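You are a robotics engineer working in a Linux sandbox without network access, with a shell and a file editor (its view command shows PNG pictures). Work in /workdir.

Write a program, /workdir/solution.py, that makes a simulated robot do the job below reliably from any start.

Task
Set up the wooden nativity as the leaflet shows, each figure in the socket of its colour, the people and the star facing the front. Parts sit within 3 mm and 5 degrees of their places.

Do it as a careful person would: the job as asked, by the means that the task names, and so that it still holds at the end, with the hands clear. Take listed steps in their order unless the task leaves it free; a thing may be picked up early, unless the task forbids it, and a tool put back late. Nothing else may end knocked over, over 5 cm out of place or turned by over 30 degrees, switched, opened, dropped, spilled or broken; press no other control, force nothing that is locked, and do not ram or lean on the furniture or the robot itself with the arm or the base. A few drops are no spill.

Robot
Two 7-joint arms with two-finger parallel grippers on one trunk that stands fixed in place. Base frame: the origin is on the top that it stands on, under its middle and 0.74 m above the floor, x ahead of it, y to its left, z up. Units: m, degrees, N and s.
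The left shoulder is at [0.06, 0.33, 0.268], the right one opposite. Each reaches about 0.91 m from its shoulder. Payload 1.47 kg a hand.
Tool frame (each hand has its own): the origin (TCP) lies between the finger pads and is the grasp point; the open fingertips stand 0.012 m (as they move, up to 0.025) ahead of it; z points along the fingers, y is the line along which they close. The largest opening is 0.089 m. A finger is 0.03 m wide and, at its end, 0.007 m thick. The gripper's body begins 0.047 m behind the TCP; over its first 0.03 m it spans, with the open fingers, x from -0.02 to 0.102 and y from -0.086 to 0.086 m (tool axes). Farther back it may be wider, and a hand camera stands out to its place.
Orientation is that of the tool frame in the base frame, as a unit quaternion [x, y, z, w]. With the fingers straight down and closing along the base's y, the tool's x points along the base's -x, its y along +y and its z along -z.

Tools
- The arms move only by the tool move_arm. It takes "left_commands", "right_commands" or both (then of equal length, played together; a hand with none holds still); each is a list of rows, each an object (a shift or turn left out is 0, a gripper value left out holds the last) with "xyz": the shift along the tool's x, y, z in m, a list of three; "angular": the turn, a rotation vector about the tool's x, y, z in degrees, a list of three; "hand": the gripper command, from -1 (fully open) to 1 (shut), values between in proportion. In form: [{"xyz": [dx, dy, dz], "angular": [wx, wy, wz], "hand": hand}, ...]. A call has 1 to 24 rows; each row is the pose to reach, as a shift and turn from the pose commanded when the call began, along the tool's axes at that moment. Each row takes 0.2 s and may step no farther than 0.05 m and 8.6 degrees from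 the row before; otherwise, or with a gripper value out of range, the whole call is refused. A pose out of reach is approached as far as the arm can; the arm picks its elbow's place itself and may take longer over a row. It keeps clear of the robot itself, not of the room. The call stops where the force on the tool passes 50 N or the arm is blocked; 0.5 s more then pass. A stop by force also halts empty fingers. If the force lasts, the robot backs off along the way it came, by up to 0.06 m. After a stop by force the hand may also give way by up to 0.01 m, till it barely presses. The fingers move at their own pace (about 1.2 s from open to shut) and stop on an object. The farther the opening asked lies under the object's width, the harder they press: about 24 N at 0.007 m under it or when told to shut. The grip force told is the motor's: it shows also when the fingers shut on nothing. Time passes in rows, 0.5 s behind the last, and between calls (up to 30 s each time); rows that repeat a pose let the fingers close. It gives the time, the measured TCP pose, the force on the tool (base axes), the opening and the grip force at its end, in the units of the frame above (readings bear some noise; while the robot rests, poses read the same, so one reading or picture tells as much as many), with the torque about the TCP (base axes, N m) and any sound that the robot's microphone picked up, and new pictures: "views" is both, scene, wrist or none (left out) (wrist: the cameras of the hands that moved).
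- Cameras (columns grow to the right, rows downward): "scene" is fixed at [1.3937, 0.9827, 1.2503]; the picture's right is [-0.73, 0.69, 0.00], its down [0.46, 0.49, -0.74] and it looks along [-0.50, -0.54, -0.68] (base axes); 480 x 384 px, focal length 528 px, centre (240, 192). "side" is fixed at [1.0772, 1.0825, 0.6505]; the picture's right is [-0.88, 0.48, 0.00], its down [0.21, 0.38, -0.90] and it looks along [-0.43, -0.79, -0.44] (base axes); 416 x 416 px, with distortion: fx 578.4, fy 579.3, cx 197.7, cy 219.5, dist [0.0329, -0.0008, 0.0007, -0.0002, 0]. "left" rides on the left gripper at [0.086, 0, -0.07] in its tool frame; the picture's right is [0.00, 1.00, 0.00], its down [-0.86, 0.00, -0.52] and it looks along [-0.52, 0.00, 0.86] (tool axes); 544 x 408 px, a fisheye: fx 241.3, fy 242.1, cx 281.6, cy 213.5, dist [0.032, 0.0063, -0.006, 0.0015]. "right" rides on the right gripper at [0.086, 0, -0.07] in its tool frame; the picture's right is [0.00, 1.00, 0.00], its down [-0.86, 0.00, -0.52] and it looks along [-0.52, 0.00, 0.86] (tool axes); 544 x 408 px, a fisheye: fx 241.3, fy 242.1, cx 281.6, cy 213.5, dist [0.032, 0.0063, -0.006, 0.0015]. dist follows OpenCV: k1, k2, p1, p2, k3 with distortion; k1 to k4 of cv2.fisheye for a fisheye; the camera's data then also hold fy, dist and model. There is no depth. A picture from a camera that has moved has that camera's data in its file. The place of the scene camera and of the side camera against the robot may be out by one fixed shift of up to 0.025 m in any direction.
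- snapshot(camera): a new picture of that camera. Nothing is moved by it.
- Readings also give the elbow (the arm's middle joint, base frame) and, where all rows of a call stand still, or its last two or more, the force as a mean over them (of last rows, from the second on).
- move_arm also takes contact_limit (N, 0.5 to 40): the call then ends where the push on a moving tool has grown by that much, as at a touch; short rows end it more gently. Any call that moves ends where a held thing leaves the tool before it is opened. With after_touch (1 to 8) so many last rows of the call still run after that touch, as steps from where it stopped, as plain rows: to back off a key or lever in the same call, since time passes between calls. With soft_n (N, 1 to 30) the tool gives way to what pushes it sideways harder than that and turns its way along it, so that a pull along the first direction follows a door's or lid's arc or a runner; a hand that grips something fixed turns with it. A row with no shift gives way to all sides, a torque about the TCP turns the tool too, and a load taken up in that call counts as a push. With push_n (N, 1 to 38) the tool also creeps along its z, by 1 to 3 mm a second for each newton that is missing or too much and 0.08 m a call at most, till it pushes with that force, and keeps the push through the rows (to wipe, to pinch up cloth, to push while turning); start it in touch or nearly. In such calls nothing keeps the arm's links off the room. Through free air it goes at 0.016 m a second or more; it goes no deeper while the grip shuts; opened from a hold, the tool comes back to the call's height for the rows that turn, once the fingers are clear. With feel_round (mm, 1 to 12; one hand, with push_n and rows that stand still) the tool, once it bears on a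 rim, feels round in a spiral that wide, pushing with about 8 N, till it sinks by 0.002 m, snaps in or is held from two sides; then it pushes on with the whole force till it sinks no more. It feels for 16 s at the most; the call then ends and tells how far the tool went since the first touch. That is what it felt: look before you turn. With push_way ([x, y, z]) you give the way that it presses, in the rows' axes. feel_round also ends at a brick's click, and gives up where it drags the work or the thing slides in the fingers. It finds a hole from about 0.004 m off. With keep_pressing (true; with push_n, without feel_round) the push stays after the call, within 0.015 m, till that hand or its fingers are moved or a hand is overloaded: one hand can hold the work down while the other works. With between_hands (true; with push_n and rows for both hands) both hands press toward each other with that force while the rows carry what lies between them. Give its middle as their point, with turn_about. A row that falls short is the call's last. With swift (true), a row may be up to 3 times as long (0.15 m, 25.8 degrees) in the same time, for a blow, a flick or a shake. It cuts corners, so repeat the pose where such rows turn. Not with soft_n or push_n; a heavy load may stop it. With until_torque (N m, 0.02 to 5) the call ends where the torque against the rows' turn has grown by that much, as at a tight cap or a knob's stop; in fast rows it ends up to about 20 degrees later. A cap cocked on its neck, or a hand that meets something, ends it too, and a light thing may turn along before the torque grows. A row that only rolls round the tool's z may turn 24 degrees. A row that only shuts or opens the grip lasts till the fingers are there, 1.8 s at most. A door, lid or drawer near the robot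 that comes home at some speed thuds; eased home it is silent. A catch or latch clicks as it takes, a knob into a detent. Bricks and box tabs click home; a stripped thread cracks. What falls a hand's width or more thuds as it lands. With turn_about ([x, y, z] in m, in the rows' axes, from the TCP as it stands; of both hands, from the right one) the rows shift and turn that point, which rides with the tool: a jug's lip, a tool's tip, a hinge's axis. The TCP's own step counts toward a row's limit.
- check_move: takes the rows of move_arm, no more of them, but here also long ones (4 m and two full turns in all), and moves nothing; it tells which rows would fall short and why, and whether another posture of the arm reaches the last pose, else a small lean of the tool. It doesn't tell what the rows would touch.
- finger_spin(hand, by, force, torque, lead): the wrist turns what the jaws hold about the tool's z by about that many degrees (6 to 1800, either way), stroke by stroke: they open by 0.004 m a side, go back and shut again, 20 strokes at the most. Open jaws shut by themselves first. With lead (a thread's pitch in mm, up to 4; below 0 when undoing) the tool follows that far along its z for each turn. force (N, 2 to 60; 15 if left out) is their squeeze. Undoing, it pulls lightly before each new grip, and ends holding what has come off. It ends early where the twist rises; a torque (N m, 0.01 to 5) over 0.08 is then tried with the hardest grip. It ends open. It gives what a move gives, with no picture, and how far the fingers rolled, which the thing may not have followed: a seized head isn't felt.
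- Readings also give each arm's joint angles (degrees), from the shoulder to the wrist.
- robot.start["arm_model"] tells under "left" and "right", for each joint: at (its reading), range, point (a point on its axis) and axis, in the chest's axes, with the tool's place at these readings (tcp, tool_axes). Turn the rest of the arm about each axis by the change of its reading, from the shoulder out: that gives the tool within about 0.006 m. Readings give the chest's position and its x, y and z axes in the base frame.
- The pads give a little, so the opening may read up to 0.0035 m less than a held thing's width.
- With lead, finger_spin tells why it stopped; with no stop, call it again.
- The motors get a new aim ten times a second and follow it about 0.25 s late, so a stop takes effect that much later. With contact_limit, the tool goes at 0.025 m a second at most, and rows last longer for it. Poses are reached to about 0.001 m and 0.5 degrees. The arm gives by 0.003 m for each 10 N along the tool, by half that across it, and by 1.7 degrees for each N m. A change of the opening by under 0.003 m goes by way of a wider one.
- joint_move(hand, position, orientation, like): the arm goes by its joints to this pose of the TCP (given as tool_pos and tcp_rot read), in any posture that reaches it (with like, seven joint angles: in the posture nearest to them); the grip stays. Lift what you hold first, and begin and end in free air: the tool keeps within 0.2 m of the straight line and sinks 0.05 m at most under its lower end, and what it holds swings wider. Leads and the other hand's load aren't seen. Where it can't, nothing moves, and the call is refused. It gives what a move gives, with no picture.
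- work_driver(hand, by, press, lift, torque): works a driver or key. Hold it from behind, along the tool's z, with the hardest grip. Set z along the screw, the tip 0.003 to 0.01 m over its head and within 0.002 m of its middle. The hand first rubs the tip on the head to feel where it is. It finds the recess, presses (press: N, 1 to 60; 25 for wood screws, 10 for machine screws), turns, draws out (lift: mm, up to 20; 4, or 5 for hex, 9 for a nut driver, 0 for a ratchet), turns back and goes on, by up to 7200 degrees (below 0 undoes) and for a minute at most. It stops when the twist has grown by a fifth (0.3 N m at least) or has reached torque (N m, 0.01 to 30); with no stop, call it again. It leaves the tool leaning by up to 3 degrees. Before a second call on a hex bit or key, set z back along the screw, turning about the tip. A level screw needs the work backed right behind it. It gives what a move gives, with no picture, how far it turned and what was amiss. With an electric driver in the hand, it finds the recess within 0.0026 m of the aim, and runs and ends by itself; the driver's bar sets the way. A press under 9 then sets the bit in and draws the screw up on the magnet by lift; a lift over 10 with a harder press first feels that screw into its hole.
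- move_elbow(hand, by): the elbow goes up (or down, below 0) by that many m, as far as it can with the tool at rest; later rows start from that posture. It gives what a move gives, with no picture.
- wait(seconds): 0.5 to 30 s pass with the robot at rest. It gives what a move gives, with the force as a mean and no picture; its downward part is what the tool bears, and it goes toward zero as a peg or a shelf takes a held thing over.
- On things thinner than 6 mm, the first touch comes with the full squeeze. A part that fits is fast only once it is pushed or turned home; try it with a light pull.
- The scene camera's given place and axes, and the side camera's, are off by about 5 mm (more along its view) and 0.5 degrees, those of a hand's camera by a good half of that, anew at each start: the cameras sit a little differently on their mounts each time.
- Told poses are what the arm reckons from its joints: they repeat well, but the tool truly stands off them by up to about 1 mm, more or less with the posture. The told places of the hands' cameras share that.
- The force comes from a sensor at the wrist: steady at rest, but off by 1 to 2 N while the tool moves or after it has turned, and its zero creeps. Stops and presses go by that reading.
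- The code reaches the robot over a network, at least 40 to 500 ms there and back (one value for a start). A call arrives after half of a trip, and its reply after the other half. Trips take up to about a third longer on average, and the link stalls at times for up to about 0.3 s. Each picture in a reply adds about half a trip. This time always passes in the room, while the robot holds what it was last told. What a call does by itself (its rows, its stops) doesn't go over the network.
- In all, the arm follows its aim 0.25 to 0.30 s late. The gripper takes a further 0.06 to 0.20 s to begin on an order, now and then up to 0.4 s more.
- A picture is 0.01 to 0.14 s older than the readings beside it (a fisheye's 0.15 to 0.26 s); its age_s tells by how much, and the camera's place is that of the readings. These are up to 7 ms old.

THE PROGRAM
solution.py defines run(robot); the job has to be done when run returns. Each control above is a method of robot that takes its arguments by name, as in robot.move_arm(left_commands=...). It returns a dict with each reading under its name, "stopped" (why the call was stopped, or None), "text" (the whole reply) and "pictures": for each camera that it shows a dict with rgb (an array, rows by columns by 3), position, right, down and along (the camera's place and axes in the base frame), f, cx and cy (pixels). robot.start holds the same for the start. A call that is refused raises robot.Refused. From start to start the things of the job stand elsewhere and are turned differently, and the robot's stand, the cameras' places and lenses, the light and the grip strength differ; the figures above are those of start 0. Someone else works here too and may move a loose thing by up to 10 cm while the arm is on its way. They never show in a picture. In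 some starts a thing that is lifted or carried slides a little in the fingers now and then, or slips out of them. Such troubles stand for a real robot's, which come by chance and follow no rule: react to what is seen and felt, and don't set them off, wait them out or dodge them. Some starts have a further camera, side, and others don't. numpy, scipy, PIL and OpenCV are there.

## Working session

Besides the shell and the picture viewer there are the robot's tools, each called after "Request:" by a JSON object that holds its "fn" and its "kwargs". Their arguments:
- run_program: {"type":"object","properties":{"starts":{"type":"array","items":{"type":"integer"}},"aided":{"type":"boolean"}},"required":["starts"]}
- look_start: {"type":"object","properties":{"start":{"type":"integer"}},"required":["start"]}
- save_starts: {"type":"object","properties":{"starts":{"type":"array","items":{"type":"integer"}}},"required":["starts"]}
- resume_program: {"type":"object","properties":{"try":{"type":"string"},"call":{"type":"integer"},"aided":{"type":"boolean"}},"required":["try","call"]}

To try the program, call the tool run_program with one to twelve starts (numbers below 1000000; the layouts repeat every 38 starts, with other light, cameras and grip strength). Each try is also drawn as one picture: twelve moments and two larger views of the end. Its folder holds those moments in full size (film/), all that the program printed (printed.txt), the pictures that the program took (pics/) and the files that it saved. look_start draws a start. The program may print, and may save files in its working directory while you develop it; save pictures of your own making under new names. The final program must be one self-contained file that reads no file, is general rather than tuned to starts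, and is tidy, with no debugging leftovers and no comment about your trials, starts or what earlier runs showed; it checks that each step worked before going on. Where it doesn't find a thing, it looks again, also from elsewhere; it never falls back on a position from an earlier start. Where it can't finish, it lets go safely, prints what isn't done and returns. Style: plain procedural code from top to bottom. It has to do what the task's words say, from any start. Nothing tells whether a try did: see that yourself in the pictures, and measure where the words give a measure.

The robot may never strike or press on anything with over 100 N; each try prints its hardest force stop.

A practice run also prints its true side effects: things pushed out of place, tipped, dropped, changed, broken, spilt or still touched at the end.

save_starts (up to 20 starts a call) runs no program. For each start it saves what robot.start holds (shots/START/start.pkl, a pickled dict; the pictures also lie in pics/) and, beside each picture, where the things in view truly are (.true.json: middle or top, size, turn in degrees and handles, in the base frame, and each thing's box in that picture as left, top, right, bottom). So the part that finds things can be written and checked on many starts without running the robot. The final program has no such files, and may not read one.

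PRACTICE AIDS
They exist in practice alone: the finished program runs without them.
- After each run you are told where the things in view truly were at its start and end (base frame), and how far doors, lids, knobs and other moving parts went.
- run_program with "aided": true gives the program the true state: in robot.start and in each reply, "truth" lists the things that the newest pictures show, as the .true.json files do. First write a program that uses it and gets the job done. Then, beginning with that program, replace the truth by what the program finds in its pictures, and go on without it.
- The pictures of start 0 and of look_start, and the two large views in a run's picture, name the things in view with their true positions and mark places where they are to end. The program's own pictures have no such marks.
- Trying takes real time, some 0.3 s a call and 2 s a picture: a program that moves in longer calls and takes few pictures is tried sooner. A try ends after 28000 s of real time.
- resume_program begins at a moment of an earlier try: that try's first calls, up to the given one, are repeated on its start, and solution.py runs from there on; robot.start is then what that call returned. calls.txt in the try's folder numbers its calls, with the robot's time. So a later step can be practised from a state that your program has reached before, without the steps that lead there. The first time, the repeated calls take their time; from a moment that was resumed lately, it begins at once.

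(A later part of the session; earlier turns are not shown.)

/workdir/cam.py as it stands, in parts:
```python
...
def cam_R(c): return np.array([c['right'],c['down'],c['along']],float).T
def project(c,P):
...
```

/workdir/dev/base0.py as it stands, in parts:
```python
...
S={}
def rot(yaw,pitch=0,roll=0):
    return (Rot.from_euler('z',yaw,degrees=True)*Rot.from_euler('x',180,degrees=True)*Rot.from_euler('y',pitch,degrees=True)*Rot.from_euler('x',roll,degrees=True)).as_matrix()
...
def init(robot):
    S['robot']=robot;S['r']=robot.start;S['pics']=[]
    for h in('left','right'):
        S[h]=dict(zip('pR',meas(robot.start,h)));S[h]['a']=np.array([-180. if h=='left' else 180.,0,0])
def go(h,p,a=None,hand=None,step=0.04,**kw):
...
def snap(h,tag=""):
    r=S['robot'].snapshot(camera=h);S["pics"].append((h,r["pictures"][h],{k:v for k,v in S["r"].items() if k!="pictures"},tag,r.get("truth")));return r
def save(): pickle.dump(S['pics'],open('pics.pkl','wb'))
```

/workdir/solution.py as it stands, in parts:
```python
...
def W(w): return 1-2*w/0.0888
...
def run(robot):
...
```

```bash
cd /workdir
cat > dev/ba.py <<'E'
import sys;sys.path.insert(0,'/workdir')
from cam import *
import pickle,json,glob
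from scipy.spatial.transform import Rotation as Rot
from scipy.optimize import least_squares
from scipy.ndimage import map_coordinates,gaussian_filter,gaussian_filter1d
from PIL import Image
def load(run,h):
    out=[]
    for f in sorted(glob.glob(f'/workdir/runs/{run}/pics/*_{h}.json')):
        c=json.load(open(f));c['rgb']=np.array(Image.open(f[:-4]+'png').convert('RGB'));c['position']=np.array(c['position'])*1000;c['file']=f;out.append(c)
    return out[1:]
def corr(c,d):
    R=cam_R(c);c=dict(c);c['position']=c['position']+R@d[:3];R=R@Rot.from_rotvec(d[3:],degrees=True).as_matrix()
    c['right'],c['down'],c['along']=R.T;return c
H=np.array([[0,78,80.4,4.4],[-121,78,28.4,4.4],[121,78,28.4,4.4],[0,32,12.2,19.2],[-121,22,21,9.3],[121,22,21,9.3],[-118,-56,21,9.3],[0,0,160,95],
[-41,40,12.3,0],[41,40,12.3,0],[-72,8,8.3,0],[72,8,8.3,0],[-48,-56,12.3,0],[40,-56,12.3,0],[85,-56,12.3,0],[130,-56,12.3,0]],float)
def pts(H):
    P=[];N=[]
    for i,(x,y,a,b) in enumerate(H):
        if i>=8:
            t=np.arange(24)*np.pi/12;n=np.c_[np.cos(t),np.sin(t)];P+=list([x,y]+a*n);N+=list(n)
        else:
            for s in(-1,1):
                for t in np.linspace(-.7,.7,6):
                    P+=[[x+s*a,y+t*b],[x+t*a,y+s*b]];N+=[[s,0],[0,s]]
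    return np.c_[P,np.full(len(P),20.)],np.c_[N,np.zeros(len(P))]
def world(P,q): return P@Rot.from_euler('z',q[2],degrees=True).as_matrix().T+[q[0],q[1],0]
def solve(cs,free):
    x=np.r_[np.zeros(6),513,65,90,np.zeros(H.size),np.zeros(len(cs)*3)]
    for rng in (12,8,4,3,2):
        obs=[]
        P,N=pts(H+x[9:9+H.size].reshape(H.shape))
        for i,c in enumerate(cs):
            cc=corr(c,x[:6]);cc['position']=cc['position']+x[9+H.size:].reshape(-1,3)[i]
            T=np.cross(N,[0,0,1]);u=project(cc,world(P,x[6:9]));t=project(cc,world(P+T*.1,x[6:9]))-u;t/=np.linalg.norm(t,axis=1)[:,None];n=t[:,::-1]*[1,-1]
            s=np.arange(-rng-2,rng+2.01,.1);q=u[:,None]+n[:,None]*s[None,:,None]-.5
            pr=np.stack([map_coordinates((c['rgb'][...,k]/255.)**GAM*255,[q[...,1],q[...,0]],order=1) for k in range(3)],-1)
            g=np.linalg.norm(gaussian_filter1d(pr,7,axis=1,order=1),axis=2)[:,20:-20]*10;k=g.argmax(1)
            ok=(g.max(1)>10)&(k>0)&(k<g.shape[1]-1)&(u[:,1]<245)&(u[:,1]>10)&(np.hypot(u[:,0]-281,u[:,1]-213)<255)
            obs.append((ok,u+n*s[20:-20][k][:,None],n))
        def res(x):
            P,_=pts(H+x[9:9+H.size].reshape(H.shape));W=world(P,x[6:9]);r=[]
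            for i,(c,(ok,m,n)) in enumerate(zip(cs,obs)):
                cc=corr(c,x[:6]);cc['position']=cc['position']+x[9+H.size:].reshape(-1,3)[i]
                r.append(((project(cc,W[ok])-m[ok])*n[ok]).sum(1))
            w=np.full(H.shape,.3 if free and rng<5 else 100);w[7]=100
            return np.r_[np.concatenate(r),x[9:9+H.size]*w.ravel(),x[9+H.size:]*(1 if rng<5 else 30)]
        def rr(x):
            r=res(x);n=len(r)-H.size-3*len(cs);r[:n]=np.sign(r[:n])*np.sqrt(np.log1p((r[:n]/(rng/5))**2))*(rng/5);return r
        o=least_squares(rr,x,max_nfev=12);x=o.x
    print('med res',np.median(np.abs(res(x))).round(3),'d',x[:6].round(2),'pl',x[6:9].round(2));print(x[9+H.size:].reshape(-1,3).round(2).tolist())
    return x
if __name__=='__main__':
    GAM=1;np.set_printoptions(suppress=True,linewidth=200);D={};G=[]
    for run,h in(('004_start0','left'),('005_start38','left'),('005_start0','right'),('005_start38','right')):
        x=solve(load(run,h)[:6],1);D[run[4:],h]=x[:6];G.append(H+x[9:9+H.size].reshape(H.shape))
    print(np.c_[np.mean(G,0),np.std(G,0)].round(2));pickle.dump(D,open('dev/cal.pkl','wb'))
E
python3 dev/ba.py
```

```text
med res 0.101 d [-0.22  0.35  2.26 -0.17  0.08  0.33] pl [511.9   63.85  90.06]
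[[0.01, 0.29, 0.11], [0.13, -0.14, -0.18], [0.2, -0.23, 0.27], [0.21, -0.14, 0.6], [-0.49, 0.01, -0.45], [-0.05, 0.21, -0.16]]
med res 0.1 d [ 0.84  1.01  2.61  0.21 -0.04 -0.14] pl [512.27  64.19  90.06]
[[-0.01, -0.29, 0.08], [0.16, 0.05, 0.31], [-0.14, -0.01, -0.23], [0.4, -0.32, 0.48], [-0.29, 0.24, -0.16], [-0.12, 0.34, -0.22]]
med res 0.1 d [ 3.9   2.33  1.01  0.18  0.28 -0.62] pl [513.85  65.22  90.3 ]
[[-0.43, -0.05, -0.15], [0.05, 0.16, 0.24], [0.05, 0.01, 0.24], [0.76, -0.47, 0.05], [-0.37, 0.29, -0.19], [-0.06, 0.06, 0.09]]
med res 0.098 d [-1.01 -0.04  4.81  0.12  0.28 -0.35] pl [514.14  64.21  90.12]
[[-0.31, 0.12, -0.1], [-0.1, 0.03, 0.27], [-0.04, 0.07, -0.08], [0.51, 0.21, 0.33], [-0.13, -0.48, 0.04], [0.07, 0.06, -0.17]]
[[   0.12   78.01   80.22    3.99    0.08    0.06    0.14    0.11]
 [-120.9    78.03   28.24    4.21    0.13    0.07    0.09    0.11]
 [ 121.02   77.74   28.13    4.27    0.07    0.07    0.11    0.1 ]
 [   0.14   31.95   12.22   19.27    0.06    0.06    0.08    0.07]
 [-120.84   22.     21.29    9.32    0.07    0.05    0.07    0.1 ]
 [ 121.02   21.9    21.23    9.31    0.05    0.08    0.09    0.08]
 [-117.73  -55.98   21.42    9.36    0.05    0.05    0.04    0.06]
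 [  -0.      0.    160.     95.      0.      0.      0.      0.  ]
 [ -40.85   40.01   12.14   -0.      0.09    0.07    0.08    0.  ]
 [  41.2    39.94   12.18   -0.      0.05    0.06    0.09    0.  ]
 [ -71.83    7.97    8.06   -0.      0.06    0.03    0.07    0.  ]
 [  72.13    7.96    8.11   -0.      0.05    0.05    0.08    0.  ]
 [ -47.79  -56.01   12.3     0.      0.09    0.04    0.05    0.  ]
 [  40.11  -55.98   12.23    0.      0.1     0.02    0.07    0.  ]
 [  85.03  -55.98   12.24    0.      0.09    0.07    0.06    0.  ]
 [ 129.92  -55.98   12.22   -0.      0.09    0.09    0.07    0.  ]]
```

```bash
cd /workdir; sed 's/GAM=1;/GAM=2.2;/' dev/ba.py > dev/ba2.py; python3 dev/ba2.py | tail -16 | cut -c1-34 | tr -d '\n'; echo
cat > dev/view.py <<'E'
import sys;sys.path.insert(0,'/workdir/dev')
from ba import *
D=pickle.load(open('/workdir/dev/cal.pkl','rb'))
def L(run,h): return [corr(c,D[run[4:],h]) for c in load(run,h)]
def plane(c,o,ex,ey,x0,x1,y0,y1,s=8,gain=1.4):
    X,Y=np.meshgrid(np.arange(x0*s,x1*s)/s,np.arange(y1*s,y0*s,-1)/s)
    uv=project(c,np.array(o)+X[...,None]*np.array(ex)+Y[...,None]*np.array(ey)).astype('f4')-.5
    im=cv2.remap(c['rgb'],uv[...,0],uv[...,1],cv2.INTER_CUBIC);im=(255*(im/255.)**(1/gain)).astype('u1')
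    for x in range(-200,200,5):
        for y in range(-200,200,5):
            if x0<=x<x1 and y0<y<=y1: cv2.circle(im,(int((x-x0)*s),int((y1-y)*s)),2 if x%10==0 and y%10==0 else 1,(0,255,255) if x and y else (255,0,255),-1)
    for y in range(-200,200,10):
        if y0<y<y1: cv2.putText(im,str(y),(0,int((y1-y)*s)+4),0,.45,(255,255,255),1)
    for x in range(-200,200,10):
        if x0<x<x1: cv2.putText(im,str(x),(int((x-x0)*s)-10,im.shape[0]-4),0,.4,(255,255,255),1)
    return im
def side(c,o,*a,**k):
    d=np.array(o)-c['position'];d[2]=0;d/=np.linalg.norm(d);return plane(c,o,[d[1],-d[0],0],[0,0,1],*a,**k)
def sheet(rows,name='/workdir/pics/a.png'):
    rows=[np.hstack([np.pad(i,((0,max(j.shape[0] for j in r)-i.shape[0]),(0,4),(0,0))) for i in r]) for r in rows]
    w=max(r.shape[1] for r in rows);Image.fromarray(np.vstack([np.pad(r,((0,4),(0,w-r.shape[1]),(0,0))) for r in rows])).save(name)
E
python3 - <<'E'
import sys;sys.path.insert(0,'dev')
from view import *
c=L('004_start0','left')[9:]
print(len(c),[x['position'].round().tolist() for x in c])
o=[535,65,20]
sheet([[side(c[i],o,-22,22,-8,76,9) for i in (0,1,2,4,5)],[side(c[i],o,-22,22,-8,76,9) for i in (7,8,9,11,12)]])
E
```

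```text
[[   0.16   78.07   80.6     4.4   [-120.97   78.13   28.57    4.52  [ 121.11   77.8    28.44    4.61  [   0.12   32.03   12.53   19.6   [-120.96   22.04   21.52    9.55  [ 121.12   21.87   21.55    9.58  [-117.89  -56.01   21.58    9.53  [  -0.      0.    160.     95.    [ -40.89   40.04   12.5     0.    [  41.18   39.97   12.56   -0.    [ -71.9     7.98    8.37   -0.    [  72.15    7.98    8.43    0.    [ -47.9   -56.02   12.46    0.    [  40.1   -56.     12.48   -0.    [  85.08  -56.     12.51    0.    [ 130.03  -55.97   12.5    -0.   
24 [[625.0, 65.0, 96.0], [536.0, -27.0, 96.0], [445.0, 47.0, 95.0], [549.0, 65.0, 193.0], [626.0, 64.0, 95.0], [535.0, -27.0, 95.0], [549.0, 64.0, 193.0], [625.0, 64.0, 96.0], [534.0, -27.0, 96.0], [445.0, 48.0, 96.0], [549.0, 64.0, 193.0], [626.0, 65.0, 96.0], [535.0, -26.0, 96.0], [550.0, 65.0, 193.0], [711.0, 293.0, 89.0], [585.0, 294.0, 183.0], [711.0, 369.0, 89.0], [586.0, 369.0, 183.0], [712.0, 444.0, 88.0], [586.0, 444.0, 182.0], [685.0, 411.0, 183.0], [704.0, 409.0, 107.0], [645.0, 306.0, 74.0], [750.0, 156.0, 173.0]]
```

View /workdir/pics/a.png

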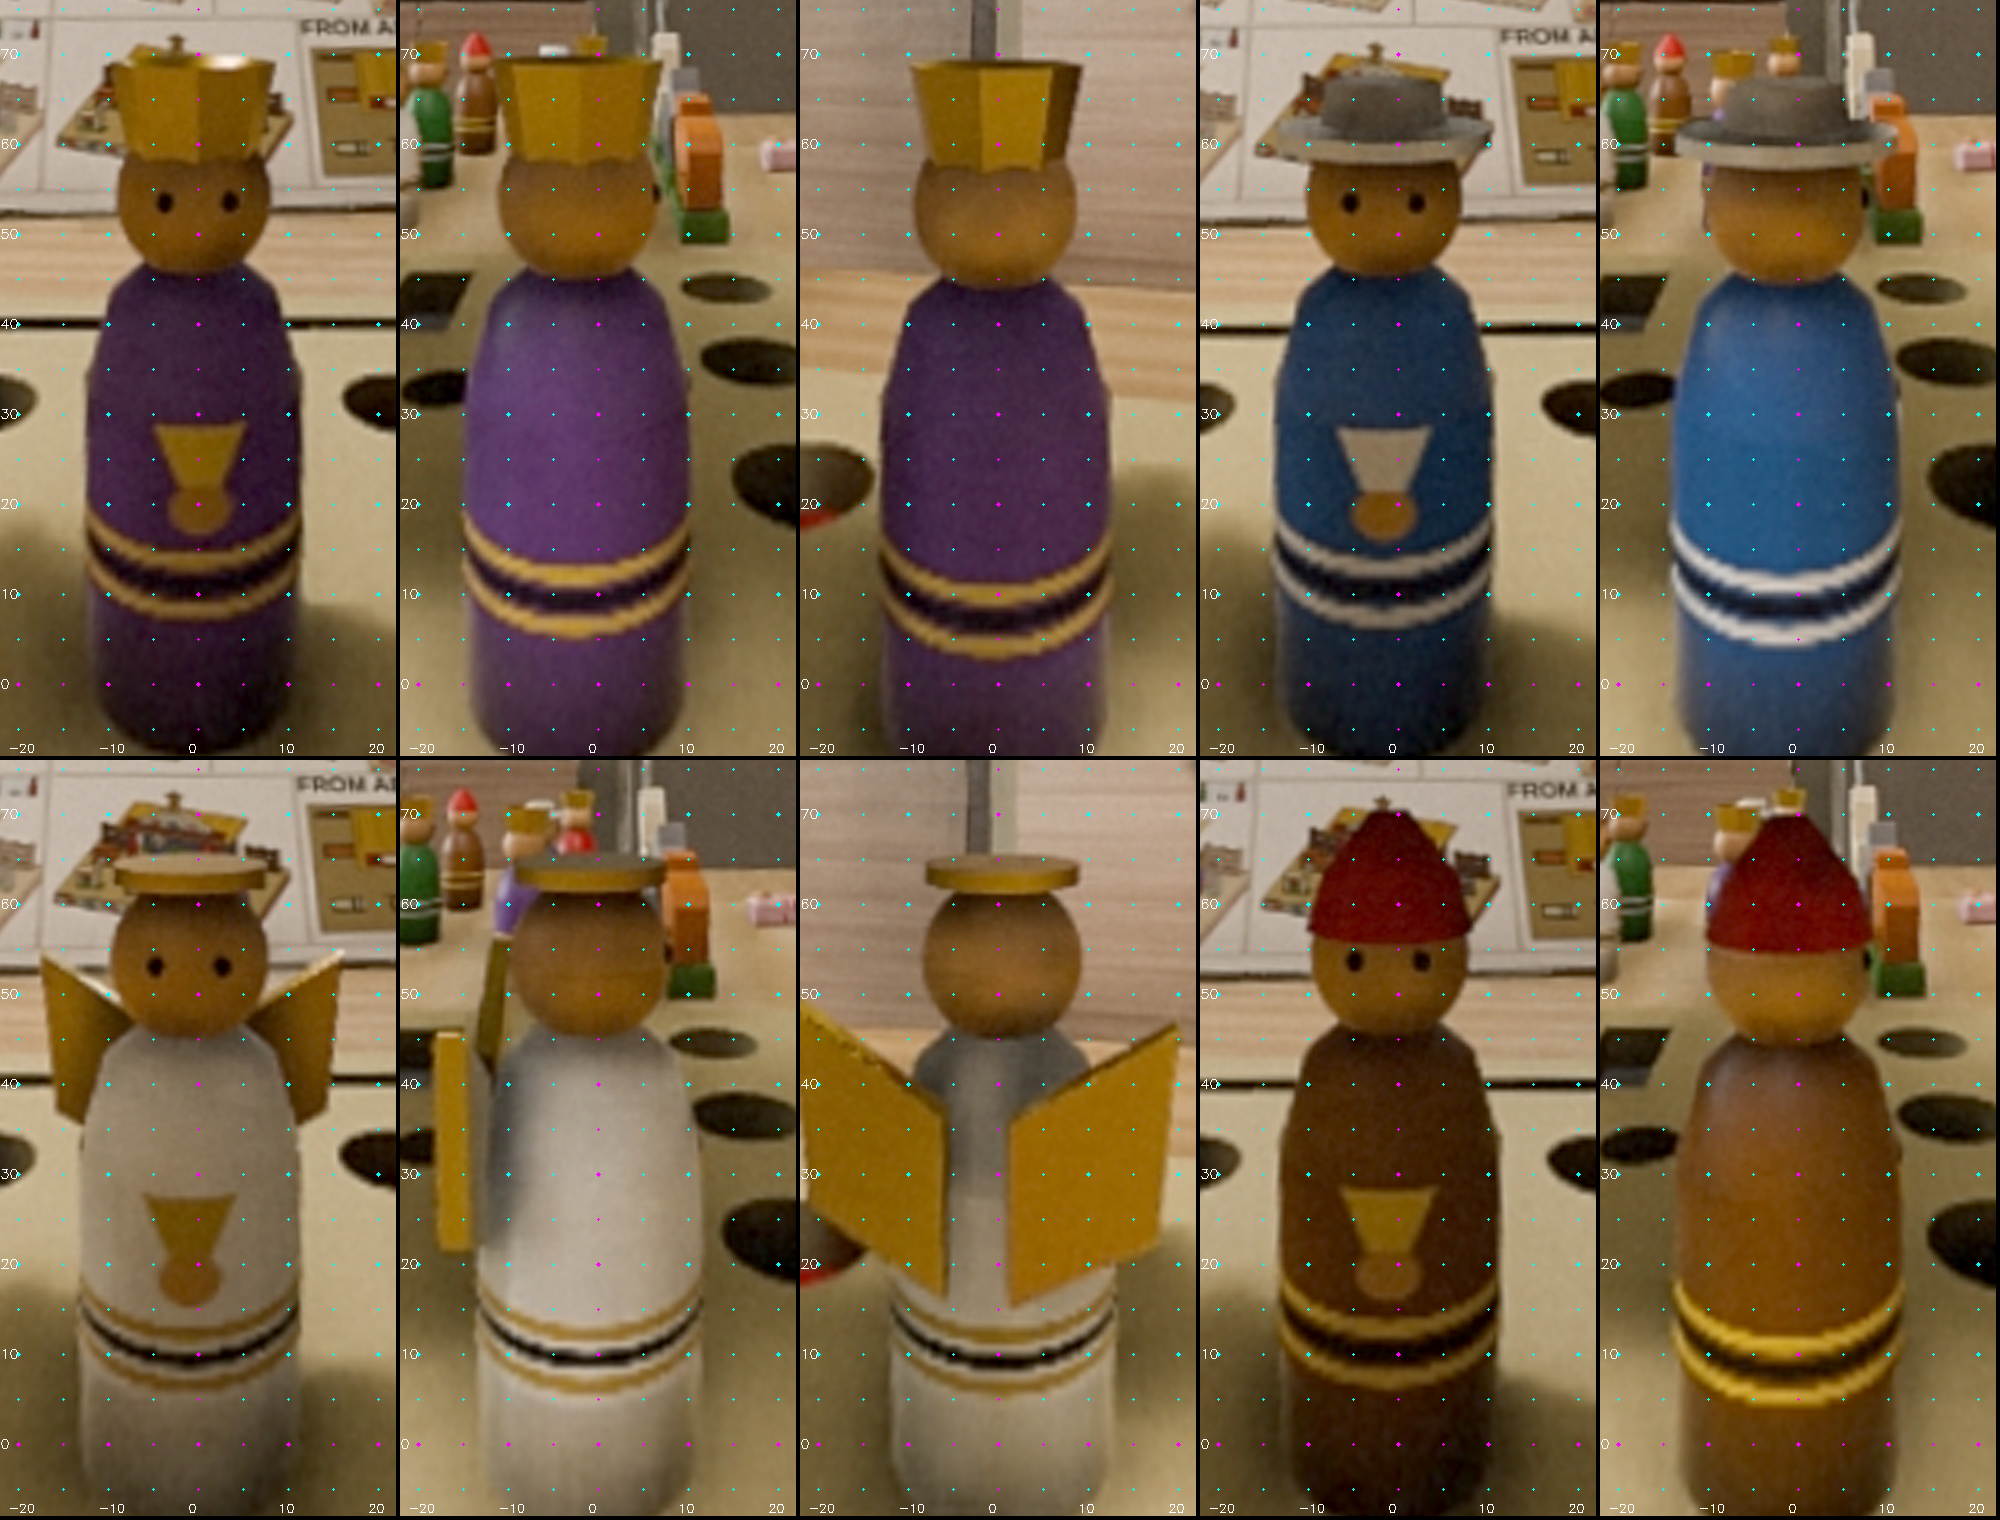

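```bash
cd /workdir; python3 - <<'E'
import sys;sys.path.insert(0,'dev')
from view import *
c=L('004_start0','left')[9:]
ys=(294,369,444)
r1=[plane(c[14+2*i],[572+7,y,8],[0,1,0],[0,0,1],-30,30,-5,76,8) for i,y in enumerate(ys)]
r2=[plane(c[15+2*i],[572,y,8+z],[0,1,0],[-1,0,0],-30,30,-18,18,8) for i,(y,z) in enumerate(zip(ys,(42,42,42)))]
m=L('005_start0','left')[9:]
print([x['position'].round().tolist() for x in m])
r1.append(plane(c[22],[645,409-8,8],[1,0,0],[0,0,1],-30,30,-8,30,8))
r2.append(plane(c[21],[645,409,8+14],[1,0,0],[0,1,0],-30,30,-18,18,8))
r3=[plane(m[1],[685,215,28],[1,0,0],[0,1,0],-35,35,-35,35,8),side(m[0],[685,215,0],-40,40,-20,50,8),plane(c[20],[645,409,8+14],[1,0,0],[0,1,0],-30,30,-18,18,8)]
sheet([r1,r2,r3])
for run in('005_start0','005_start38'):
    print([(i,x['position'].round().tolist()) for i,x in enumerate(L(run,'right'))][9:])
ims=[cv2.resize(np.rot90(x['rgb'],2),None,fx=.7,fy=.7,interpolation=cv2.INTER_AREA) for x in L('005_start0','right')[9:]+L('005_start38','right')[9:]]
sheet([ims[i:i+5] for i in range(0,len(ims),5)],'pics/b.png')
E
```

```text
[[612.0, 141.0, 74.0], [704.0, 214.0, 128.0]]
[(9, [610.0, 61.0, 82.0]), (10, [539.0, 141.0, 83.0]), (11, [461.0, 83.0, 82.0]), (12, [549.0, 62.0, 155.0]), (13, [641.0, 61.0, 97.0]), (14, [549.0, 61.0, 170.0]), (15, [669.0, 62.0, 175.0]), (16, [537.0, 62.0, 227.0])]
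[(9, [608.0, 65.0, 73.0]), (10, [534.0, 138.0, 73.0]), (11, [461.0, 76.0, 75.0]), (12, [549.0, 65.0, 146.0]), (13, [640.0, 65.0, 94.0]), (14, [551.0, 65.0, 166.0]), (15, [667.0, 64.0, 169.0]), (16, [538.0, 64.0, 223.0]), (17, [673.0, 43.0, 114.0]), (18, [650.0, 49.0, 115.0]), (19, [533.0, 53.0, 166.0])]
```

View /workdir/pics/a.png

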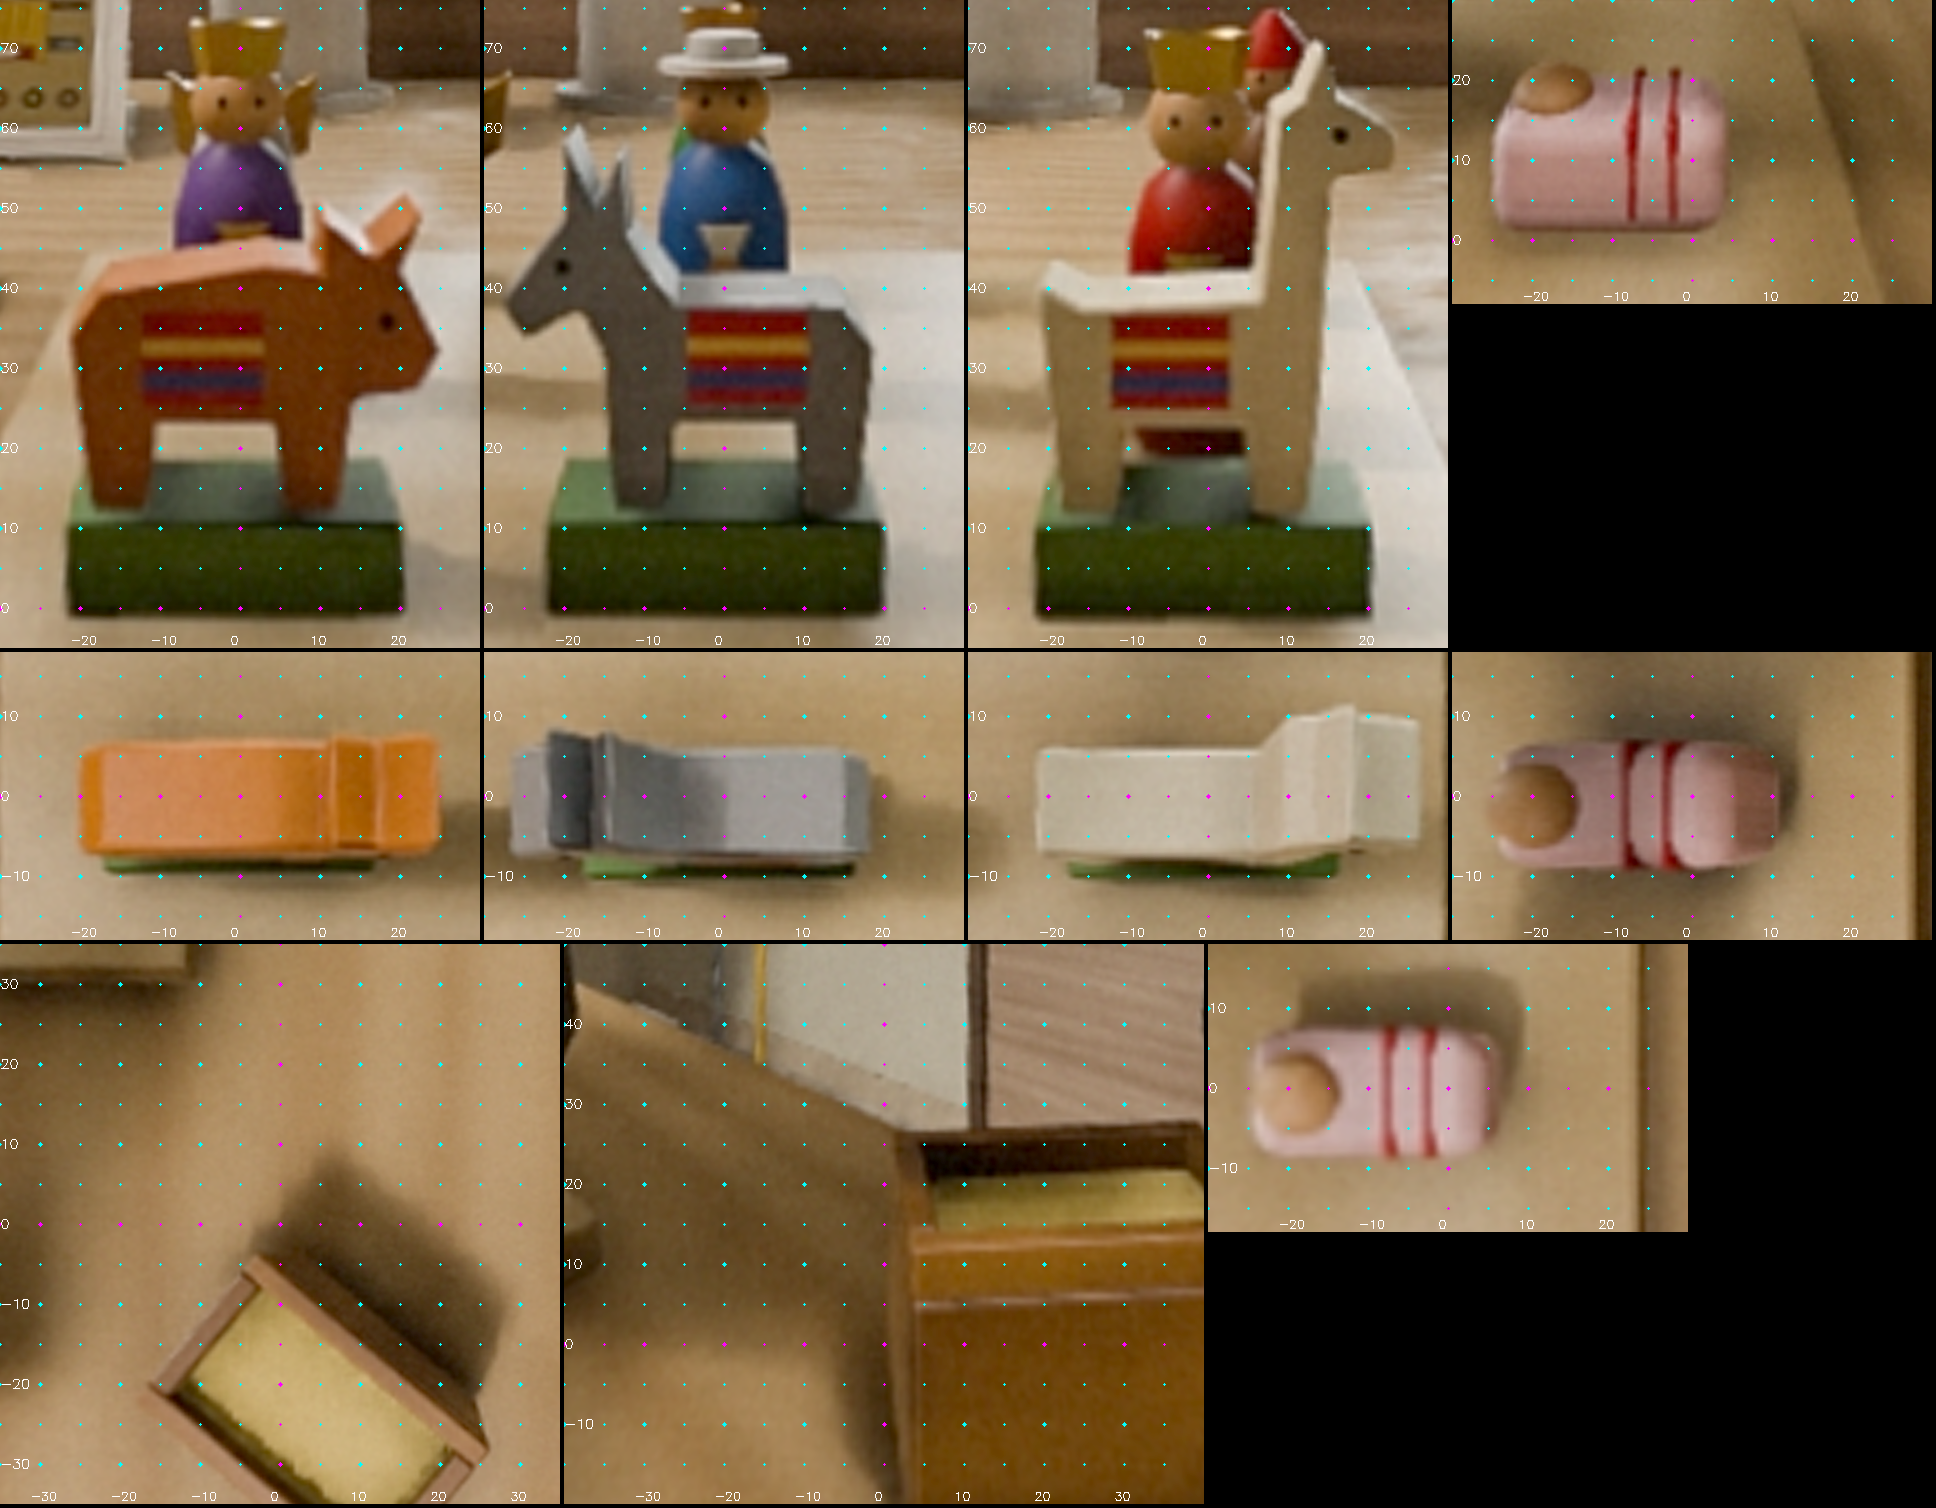

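View /workdir/pics/b.png

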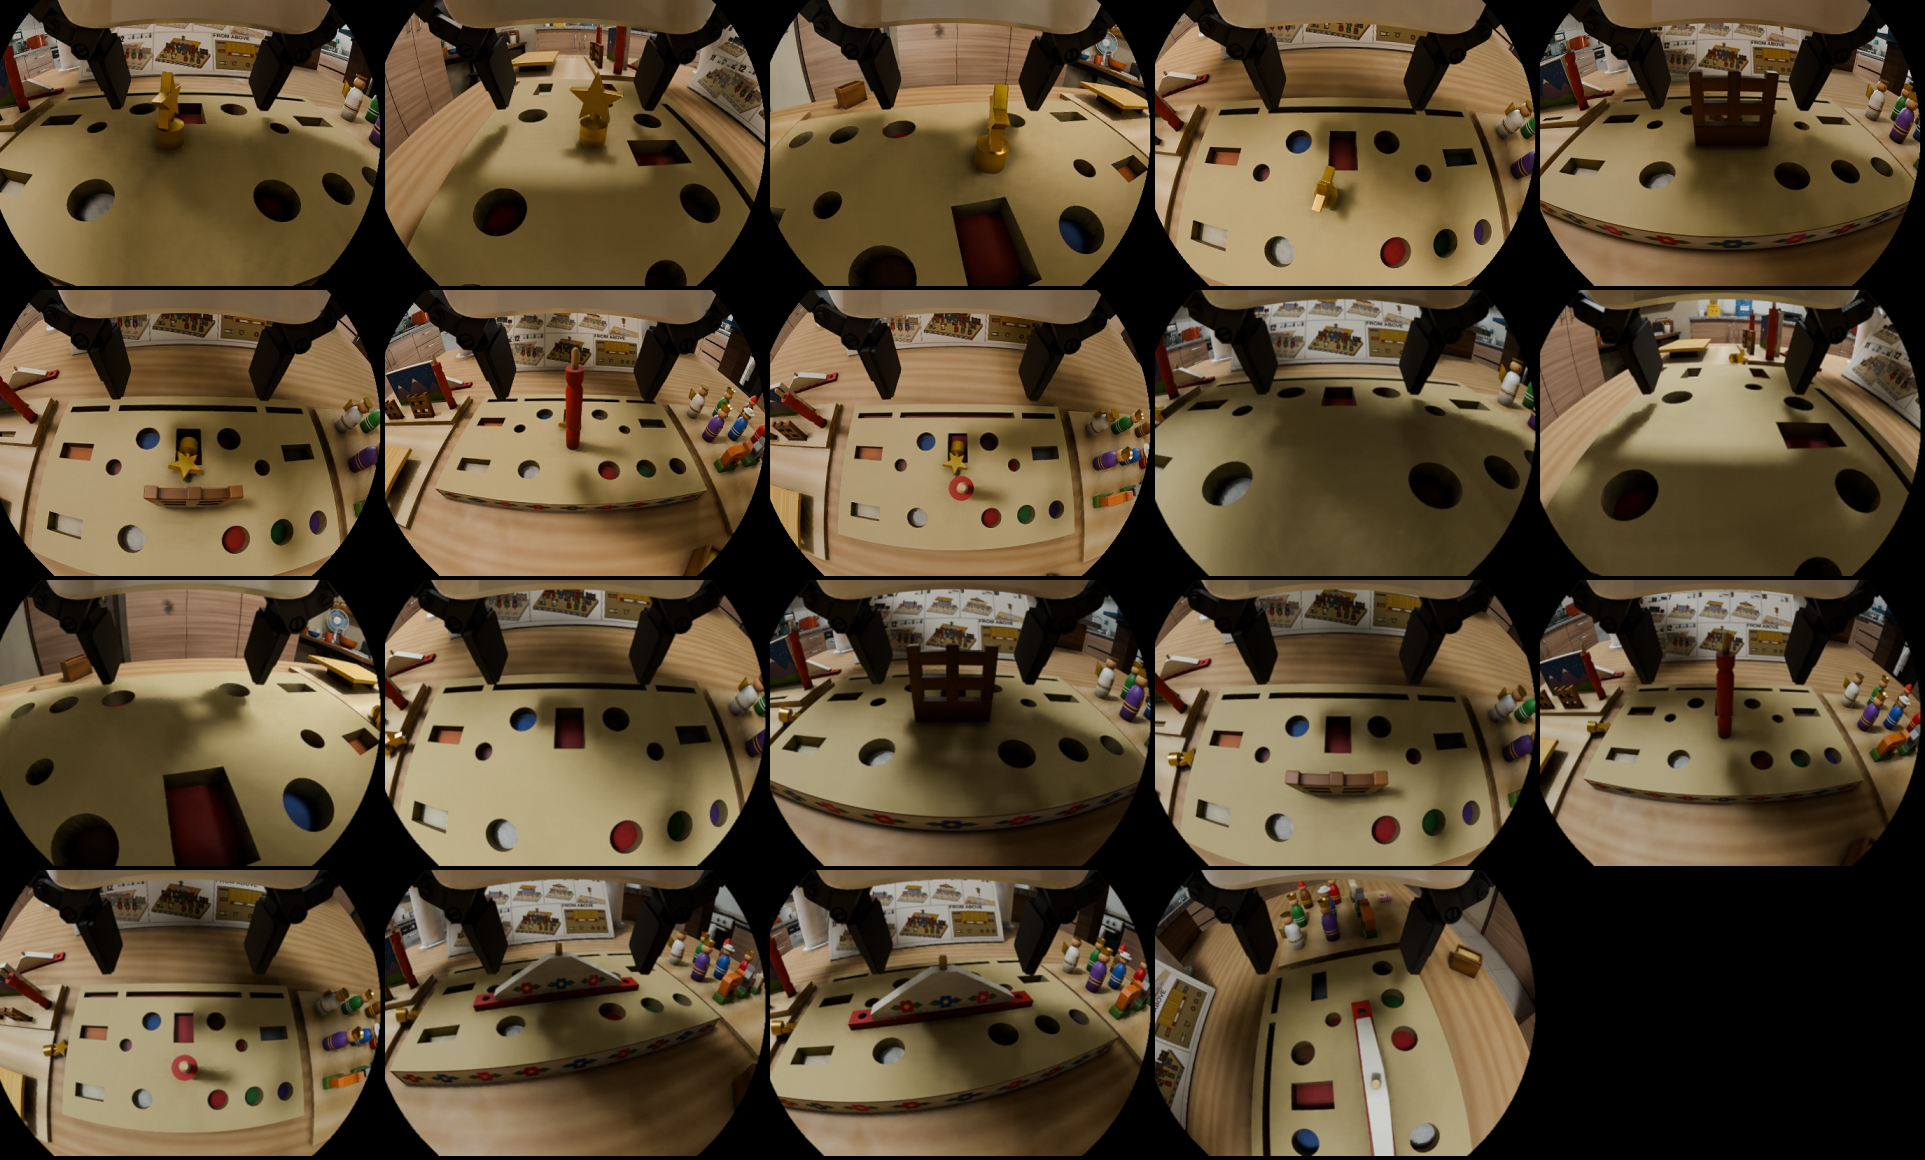

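```bash
cd /workdir; python3 - <<'E'
import sys;sys.path.insert(0,'dev')
from view import *
a=L('005_start0','right');b=L('005_start38','right')
f=lambda x,y:[544-(x%385)/.7,408-(y%290)/.7]
p=tri(a[9:12],[f(169,73),f(597,73),f(1001,84)]);print(p)
o=np.array([p[0],p[1],20]);yaw=np.radians(-13);ex=-np.array([np.cos(yaw),np.sin(yaw),0]);ey=np.array([-np.sin(yaw),np.cos(yaw),0])
r1=[plane(a[10],o+ey*3,ex,[0,0,1],-20,20,-6,50,9,1.6),side(a[9],o,-15,15,-6,50,9,1.6),side(a[11],o,-15,15,-6,50,9,1.6),plane(b[13],[539,65,20],[0,1,0],[0,0,1],-35,35,-5,62,8,2),side(b[15],[535,65,20],-18,18,-10,122,5)]
r2=[plane(b[18],[535+6,64,20],[0,1,0],[0,0,1],-92,92,-8,60,6,1.6),plane(b[14],[535,65,76],[0,1,0],[-1,0,0],-35,35,-15,15,8)]
r3=[plane(b[19],[535,64,28],[0,1,0],[-1,0,0],-92,92,-20,20,6,1.3),cv2.resize(np.rot90(b[10]['rgb'],2)[50:120,180:300],None,fx=5,fy=5,interpolation=cv2.INTER_CUBIC)]
sheet([r1,r2,r3])
E
```

```text
[524.67264771  52.86106178  63.01043978]
```

View /workdir/pics/a.png

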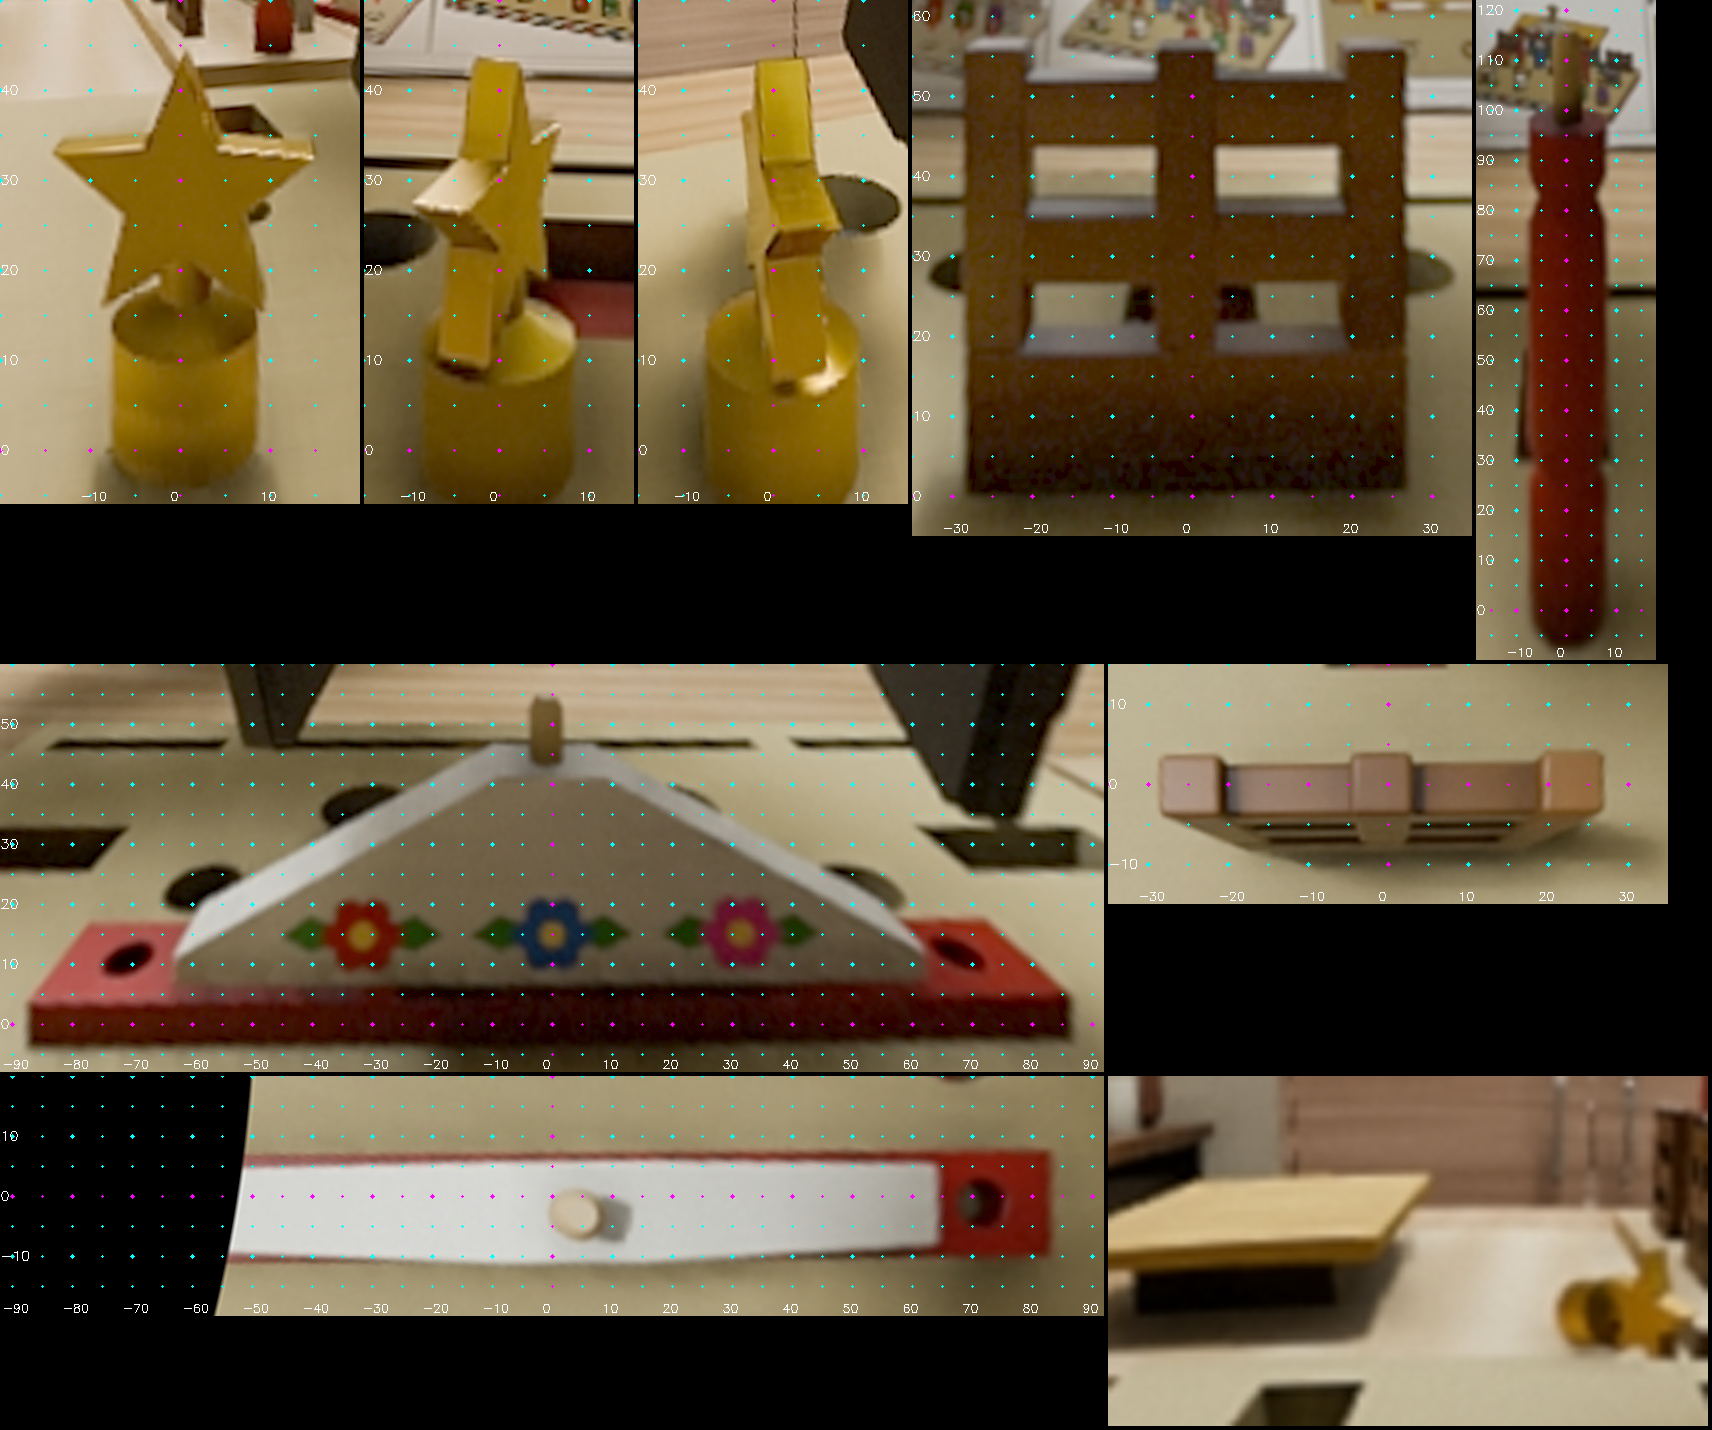

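```bash
cd /workdir; cat dev/base0.py - > solution.py <<'E'
def W(w): return 1-2*w/0.0888
def jm(h,p,a,like=None):
    k={} if like is None else {'like':like}
    t=S['r']['time'];q=np.array(S['r'][h+'_joint angles'])
    r=S['r']=S['robot'].joint_move(hand=h,position=p,orientation=Rot.from_matrix(rot(*a)).as_quat().tolist(),**k)
    S[h].update(p=np.array(p),R=rot(*a),a=np.array(a,float));print('jm',round(r['time']-t,1),np.round(r[h+'_joint angles']-q),r['stopped'])
def run(robot):
    init(robot)
    jm('left',[0.45,0.3,0.33],[0,0,0],[0,0,0,100,0,70,0])
    jm('right',[0.5,-0.3,0.3],[0,0,0],[0,0,0,100,0,70,0])
    jm('right',[0.6,-0.43,0.15],[-90,-25,0]);go('right',[0.6,-0.43,0.035]);snap('right','roof');go('right',[0.6,-0.43,0.2])
    jm('right',[0.55,-0.266,0.2],[0,0,0]);go('right',[0.55,-0.266,0.1],[0]);snap('right','roof');go('right',[0.52,-0.266,0.13],[0,-20]);snap('right','wall');go('right',[0.55,-0.266,0.25],[0])
    jm('right',[0.52,-0.06,0.15],[0,0,0],[0,0,0,100,0,70,0])
    jm('left',[0.52,0.10,0.31],[90,-59,0]);snap('left','hand')
    go('right',[0.52,-0.06,0.15],[-90]);snap('left','hand')
    go('right',[0.52,-0.06,0.15],[-90],hand=W(0.02));snap('left','hand')
    jm('left',[0.45,0.3,0.33],[0,0,0],[0,0,0,100,0,70,0])
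    save()
E
```

```text
(no output)
```

Request:
{"fn": "run_program", "kwargs": {"starts": [0], "aided": true}}

```text
start 0: the program ran to its end; ended at 35 s after 20 calls; force stops 0; side effects: none; picture: runs/006_start0/film.png
truly, at the start (base frame, m): nativity plinth middle [0.513, 0.065, 0.01], turned 90.0 degrees; painted back wall middle [0.428, -0.267, 0.057], turned 90.0 degrees; little fence middle [0.478, -0.317, 0.036], turned 90.0 degrees; stable post middle [0.453, -0.377, 0.066], turned 90.0 degrees; little fence middle [0.478, -0.217, 0.036], turned 90.0 degrees; stable post middle [0.452, -0.157, 0.066], turned 90.0 degrees; straw roof middle [0.615, -0.266, 0.031], turned 90.0 degrees; flowered gable middle [0.351, -0.26, 0.027], turned -81.0 degrees; gilt star middle [0.509, -0.151, 0.03], turned -59.0 degrees; mother figure middle [0.513, 0.37, 0.042], turned 90.0 degrees; father figure middle [0.462, 0.459, 0.042], turned 113.0 degrees; angel figure middle [0.452, 0.295, 0.042], turned 90.0 degrees; red king figure middle [0.529, 0.444, 0.042], turned 87.0 degrees; green king figure middle [0.453, 0.37, 0.042], turned 90.0 degrees; purple king figure middle [0.513, 0.295, 0.042], turned 90.0 degrees; llama figure middle [0.573, 0.447, 0.044], turned 90.0 degrees
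truly, at the end (base frame, m): nativity plinth middle [0.513, 0.065, 0.01], turned 90.0 degrees; painted back wall middle [0.428, -0.267, 0.057], turned 90.0 degrees; little fence middle [0.478, -0.317, 0.036], turned 90.0 degrees; stable post middle [0.453, -0.377, 0.066], turned 90.0 degrees; little fence middle [0.478, -0.217, 0.036], turned 90.0 degrees; stable post middle [0.452, -0.157, 0.066], turned 90.0 degrees; straw roof middle [0.615, -0.266, 0.031], turned 90.0 degrees; flowered gable middle [0.351, -0.26, 0.027], turned -81.0 degrees; gilt star middle [0.509, -0.151, 0.03], turned -59.0 degrees; mother figure middle [0.513, 0.37, 0.042], turned 90.0 degrees; father figure middle [0.462, 0.459, 0.042], turned 113.0 degrees; angel figure middle [0.452, 0.295, 0.042], turned 90.0 degrees; red king figure middle [0.529, 0.444, 0.042], turned 87.0 degrees; green king figure middle [0.453, 0.37, 0.042], turned 90.0 degrees; purple king figure middle [0.513, 0.295, 0.042], turned 90.0 degrees; llama figure middle [0.573, 0.447, 0.044], turned 90.0 degrees
jm 3.8 [-77.  27.  59.  -6.  36.  -5. 149.] None
jm 4.2 [ 38. -49. -54.  33.  36.  -4. 163.] None
jm 2.1 [  2.  35. -29. -17.  34.  -2.  49.] None
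jm 1.9 [  2. -18.  30.  22. -34. -18. -48.] None
jm 2.3 [ 27.  13.  -4.   0.  -0. -13.  23.] None
jm 2.3 [ 1. 17.  0.  1. 64. -8. 63.] None
jm 2.8 [ -1. -17.  -0.  -1. -64.   8. -63.] None
```

```bash
cd /workdir; python3 - <<'E'
import sys;sys.path.insert(0,'dev')
from view import *
a=L('006_start0','left');b=L('006_start0','right')
r1=[plane(c,[520,-60,150],[-1,0,0],[0,0,1],-120,100,-30,300,3,1.5) for c in a]
r2=[cv2.resize(np.rot90(c['rgb'],2),None,fx=1.2,fy=1.2) for c in b]
sheet([r1,r2])
E
```

```text
(no output)
```

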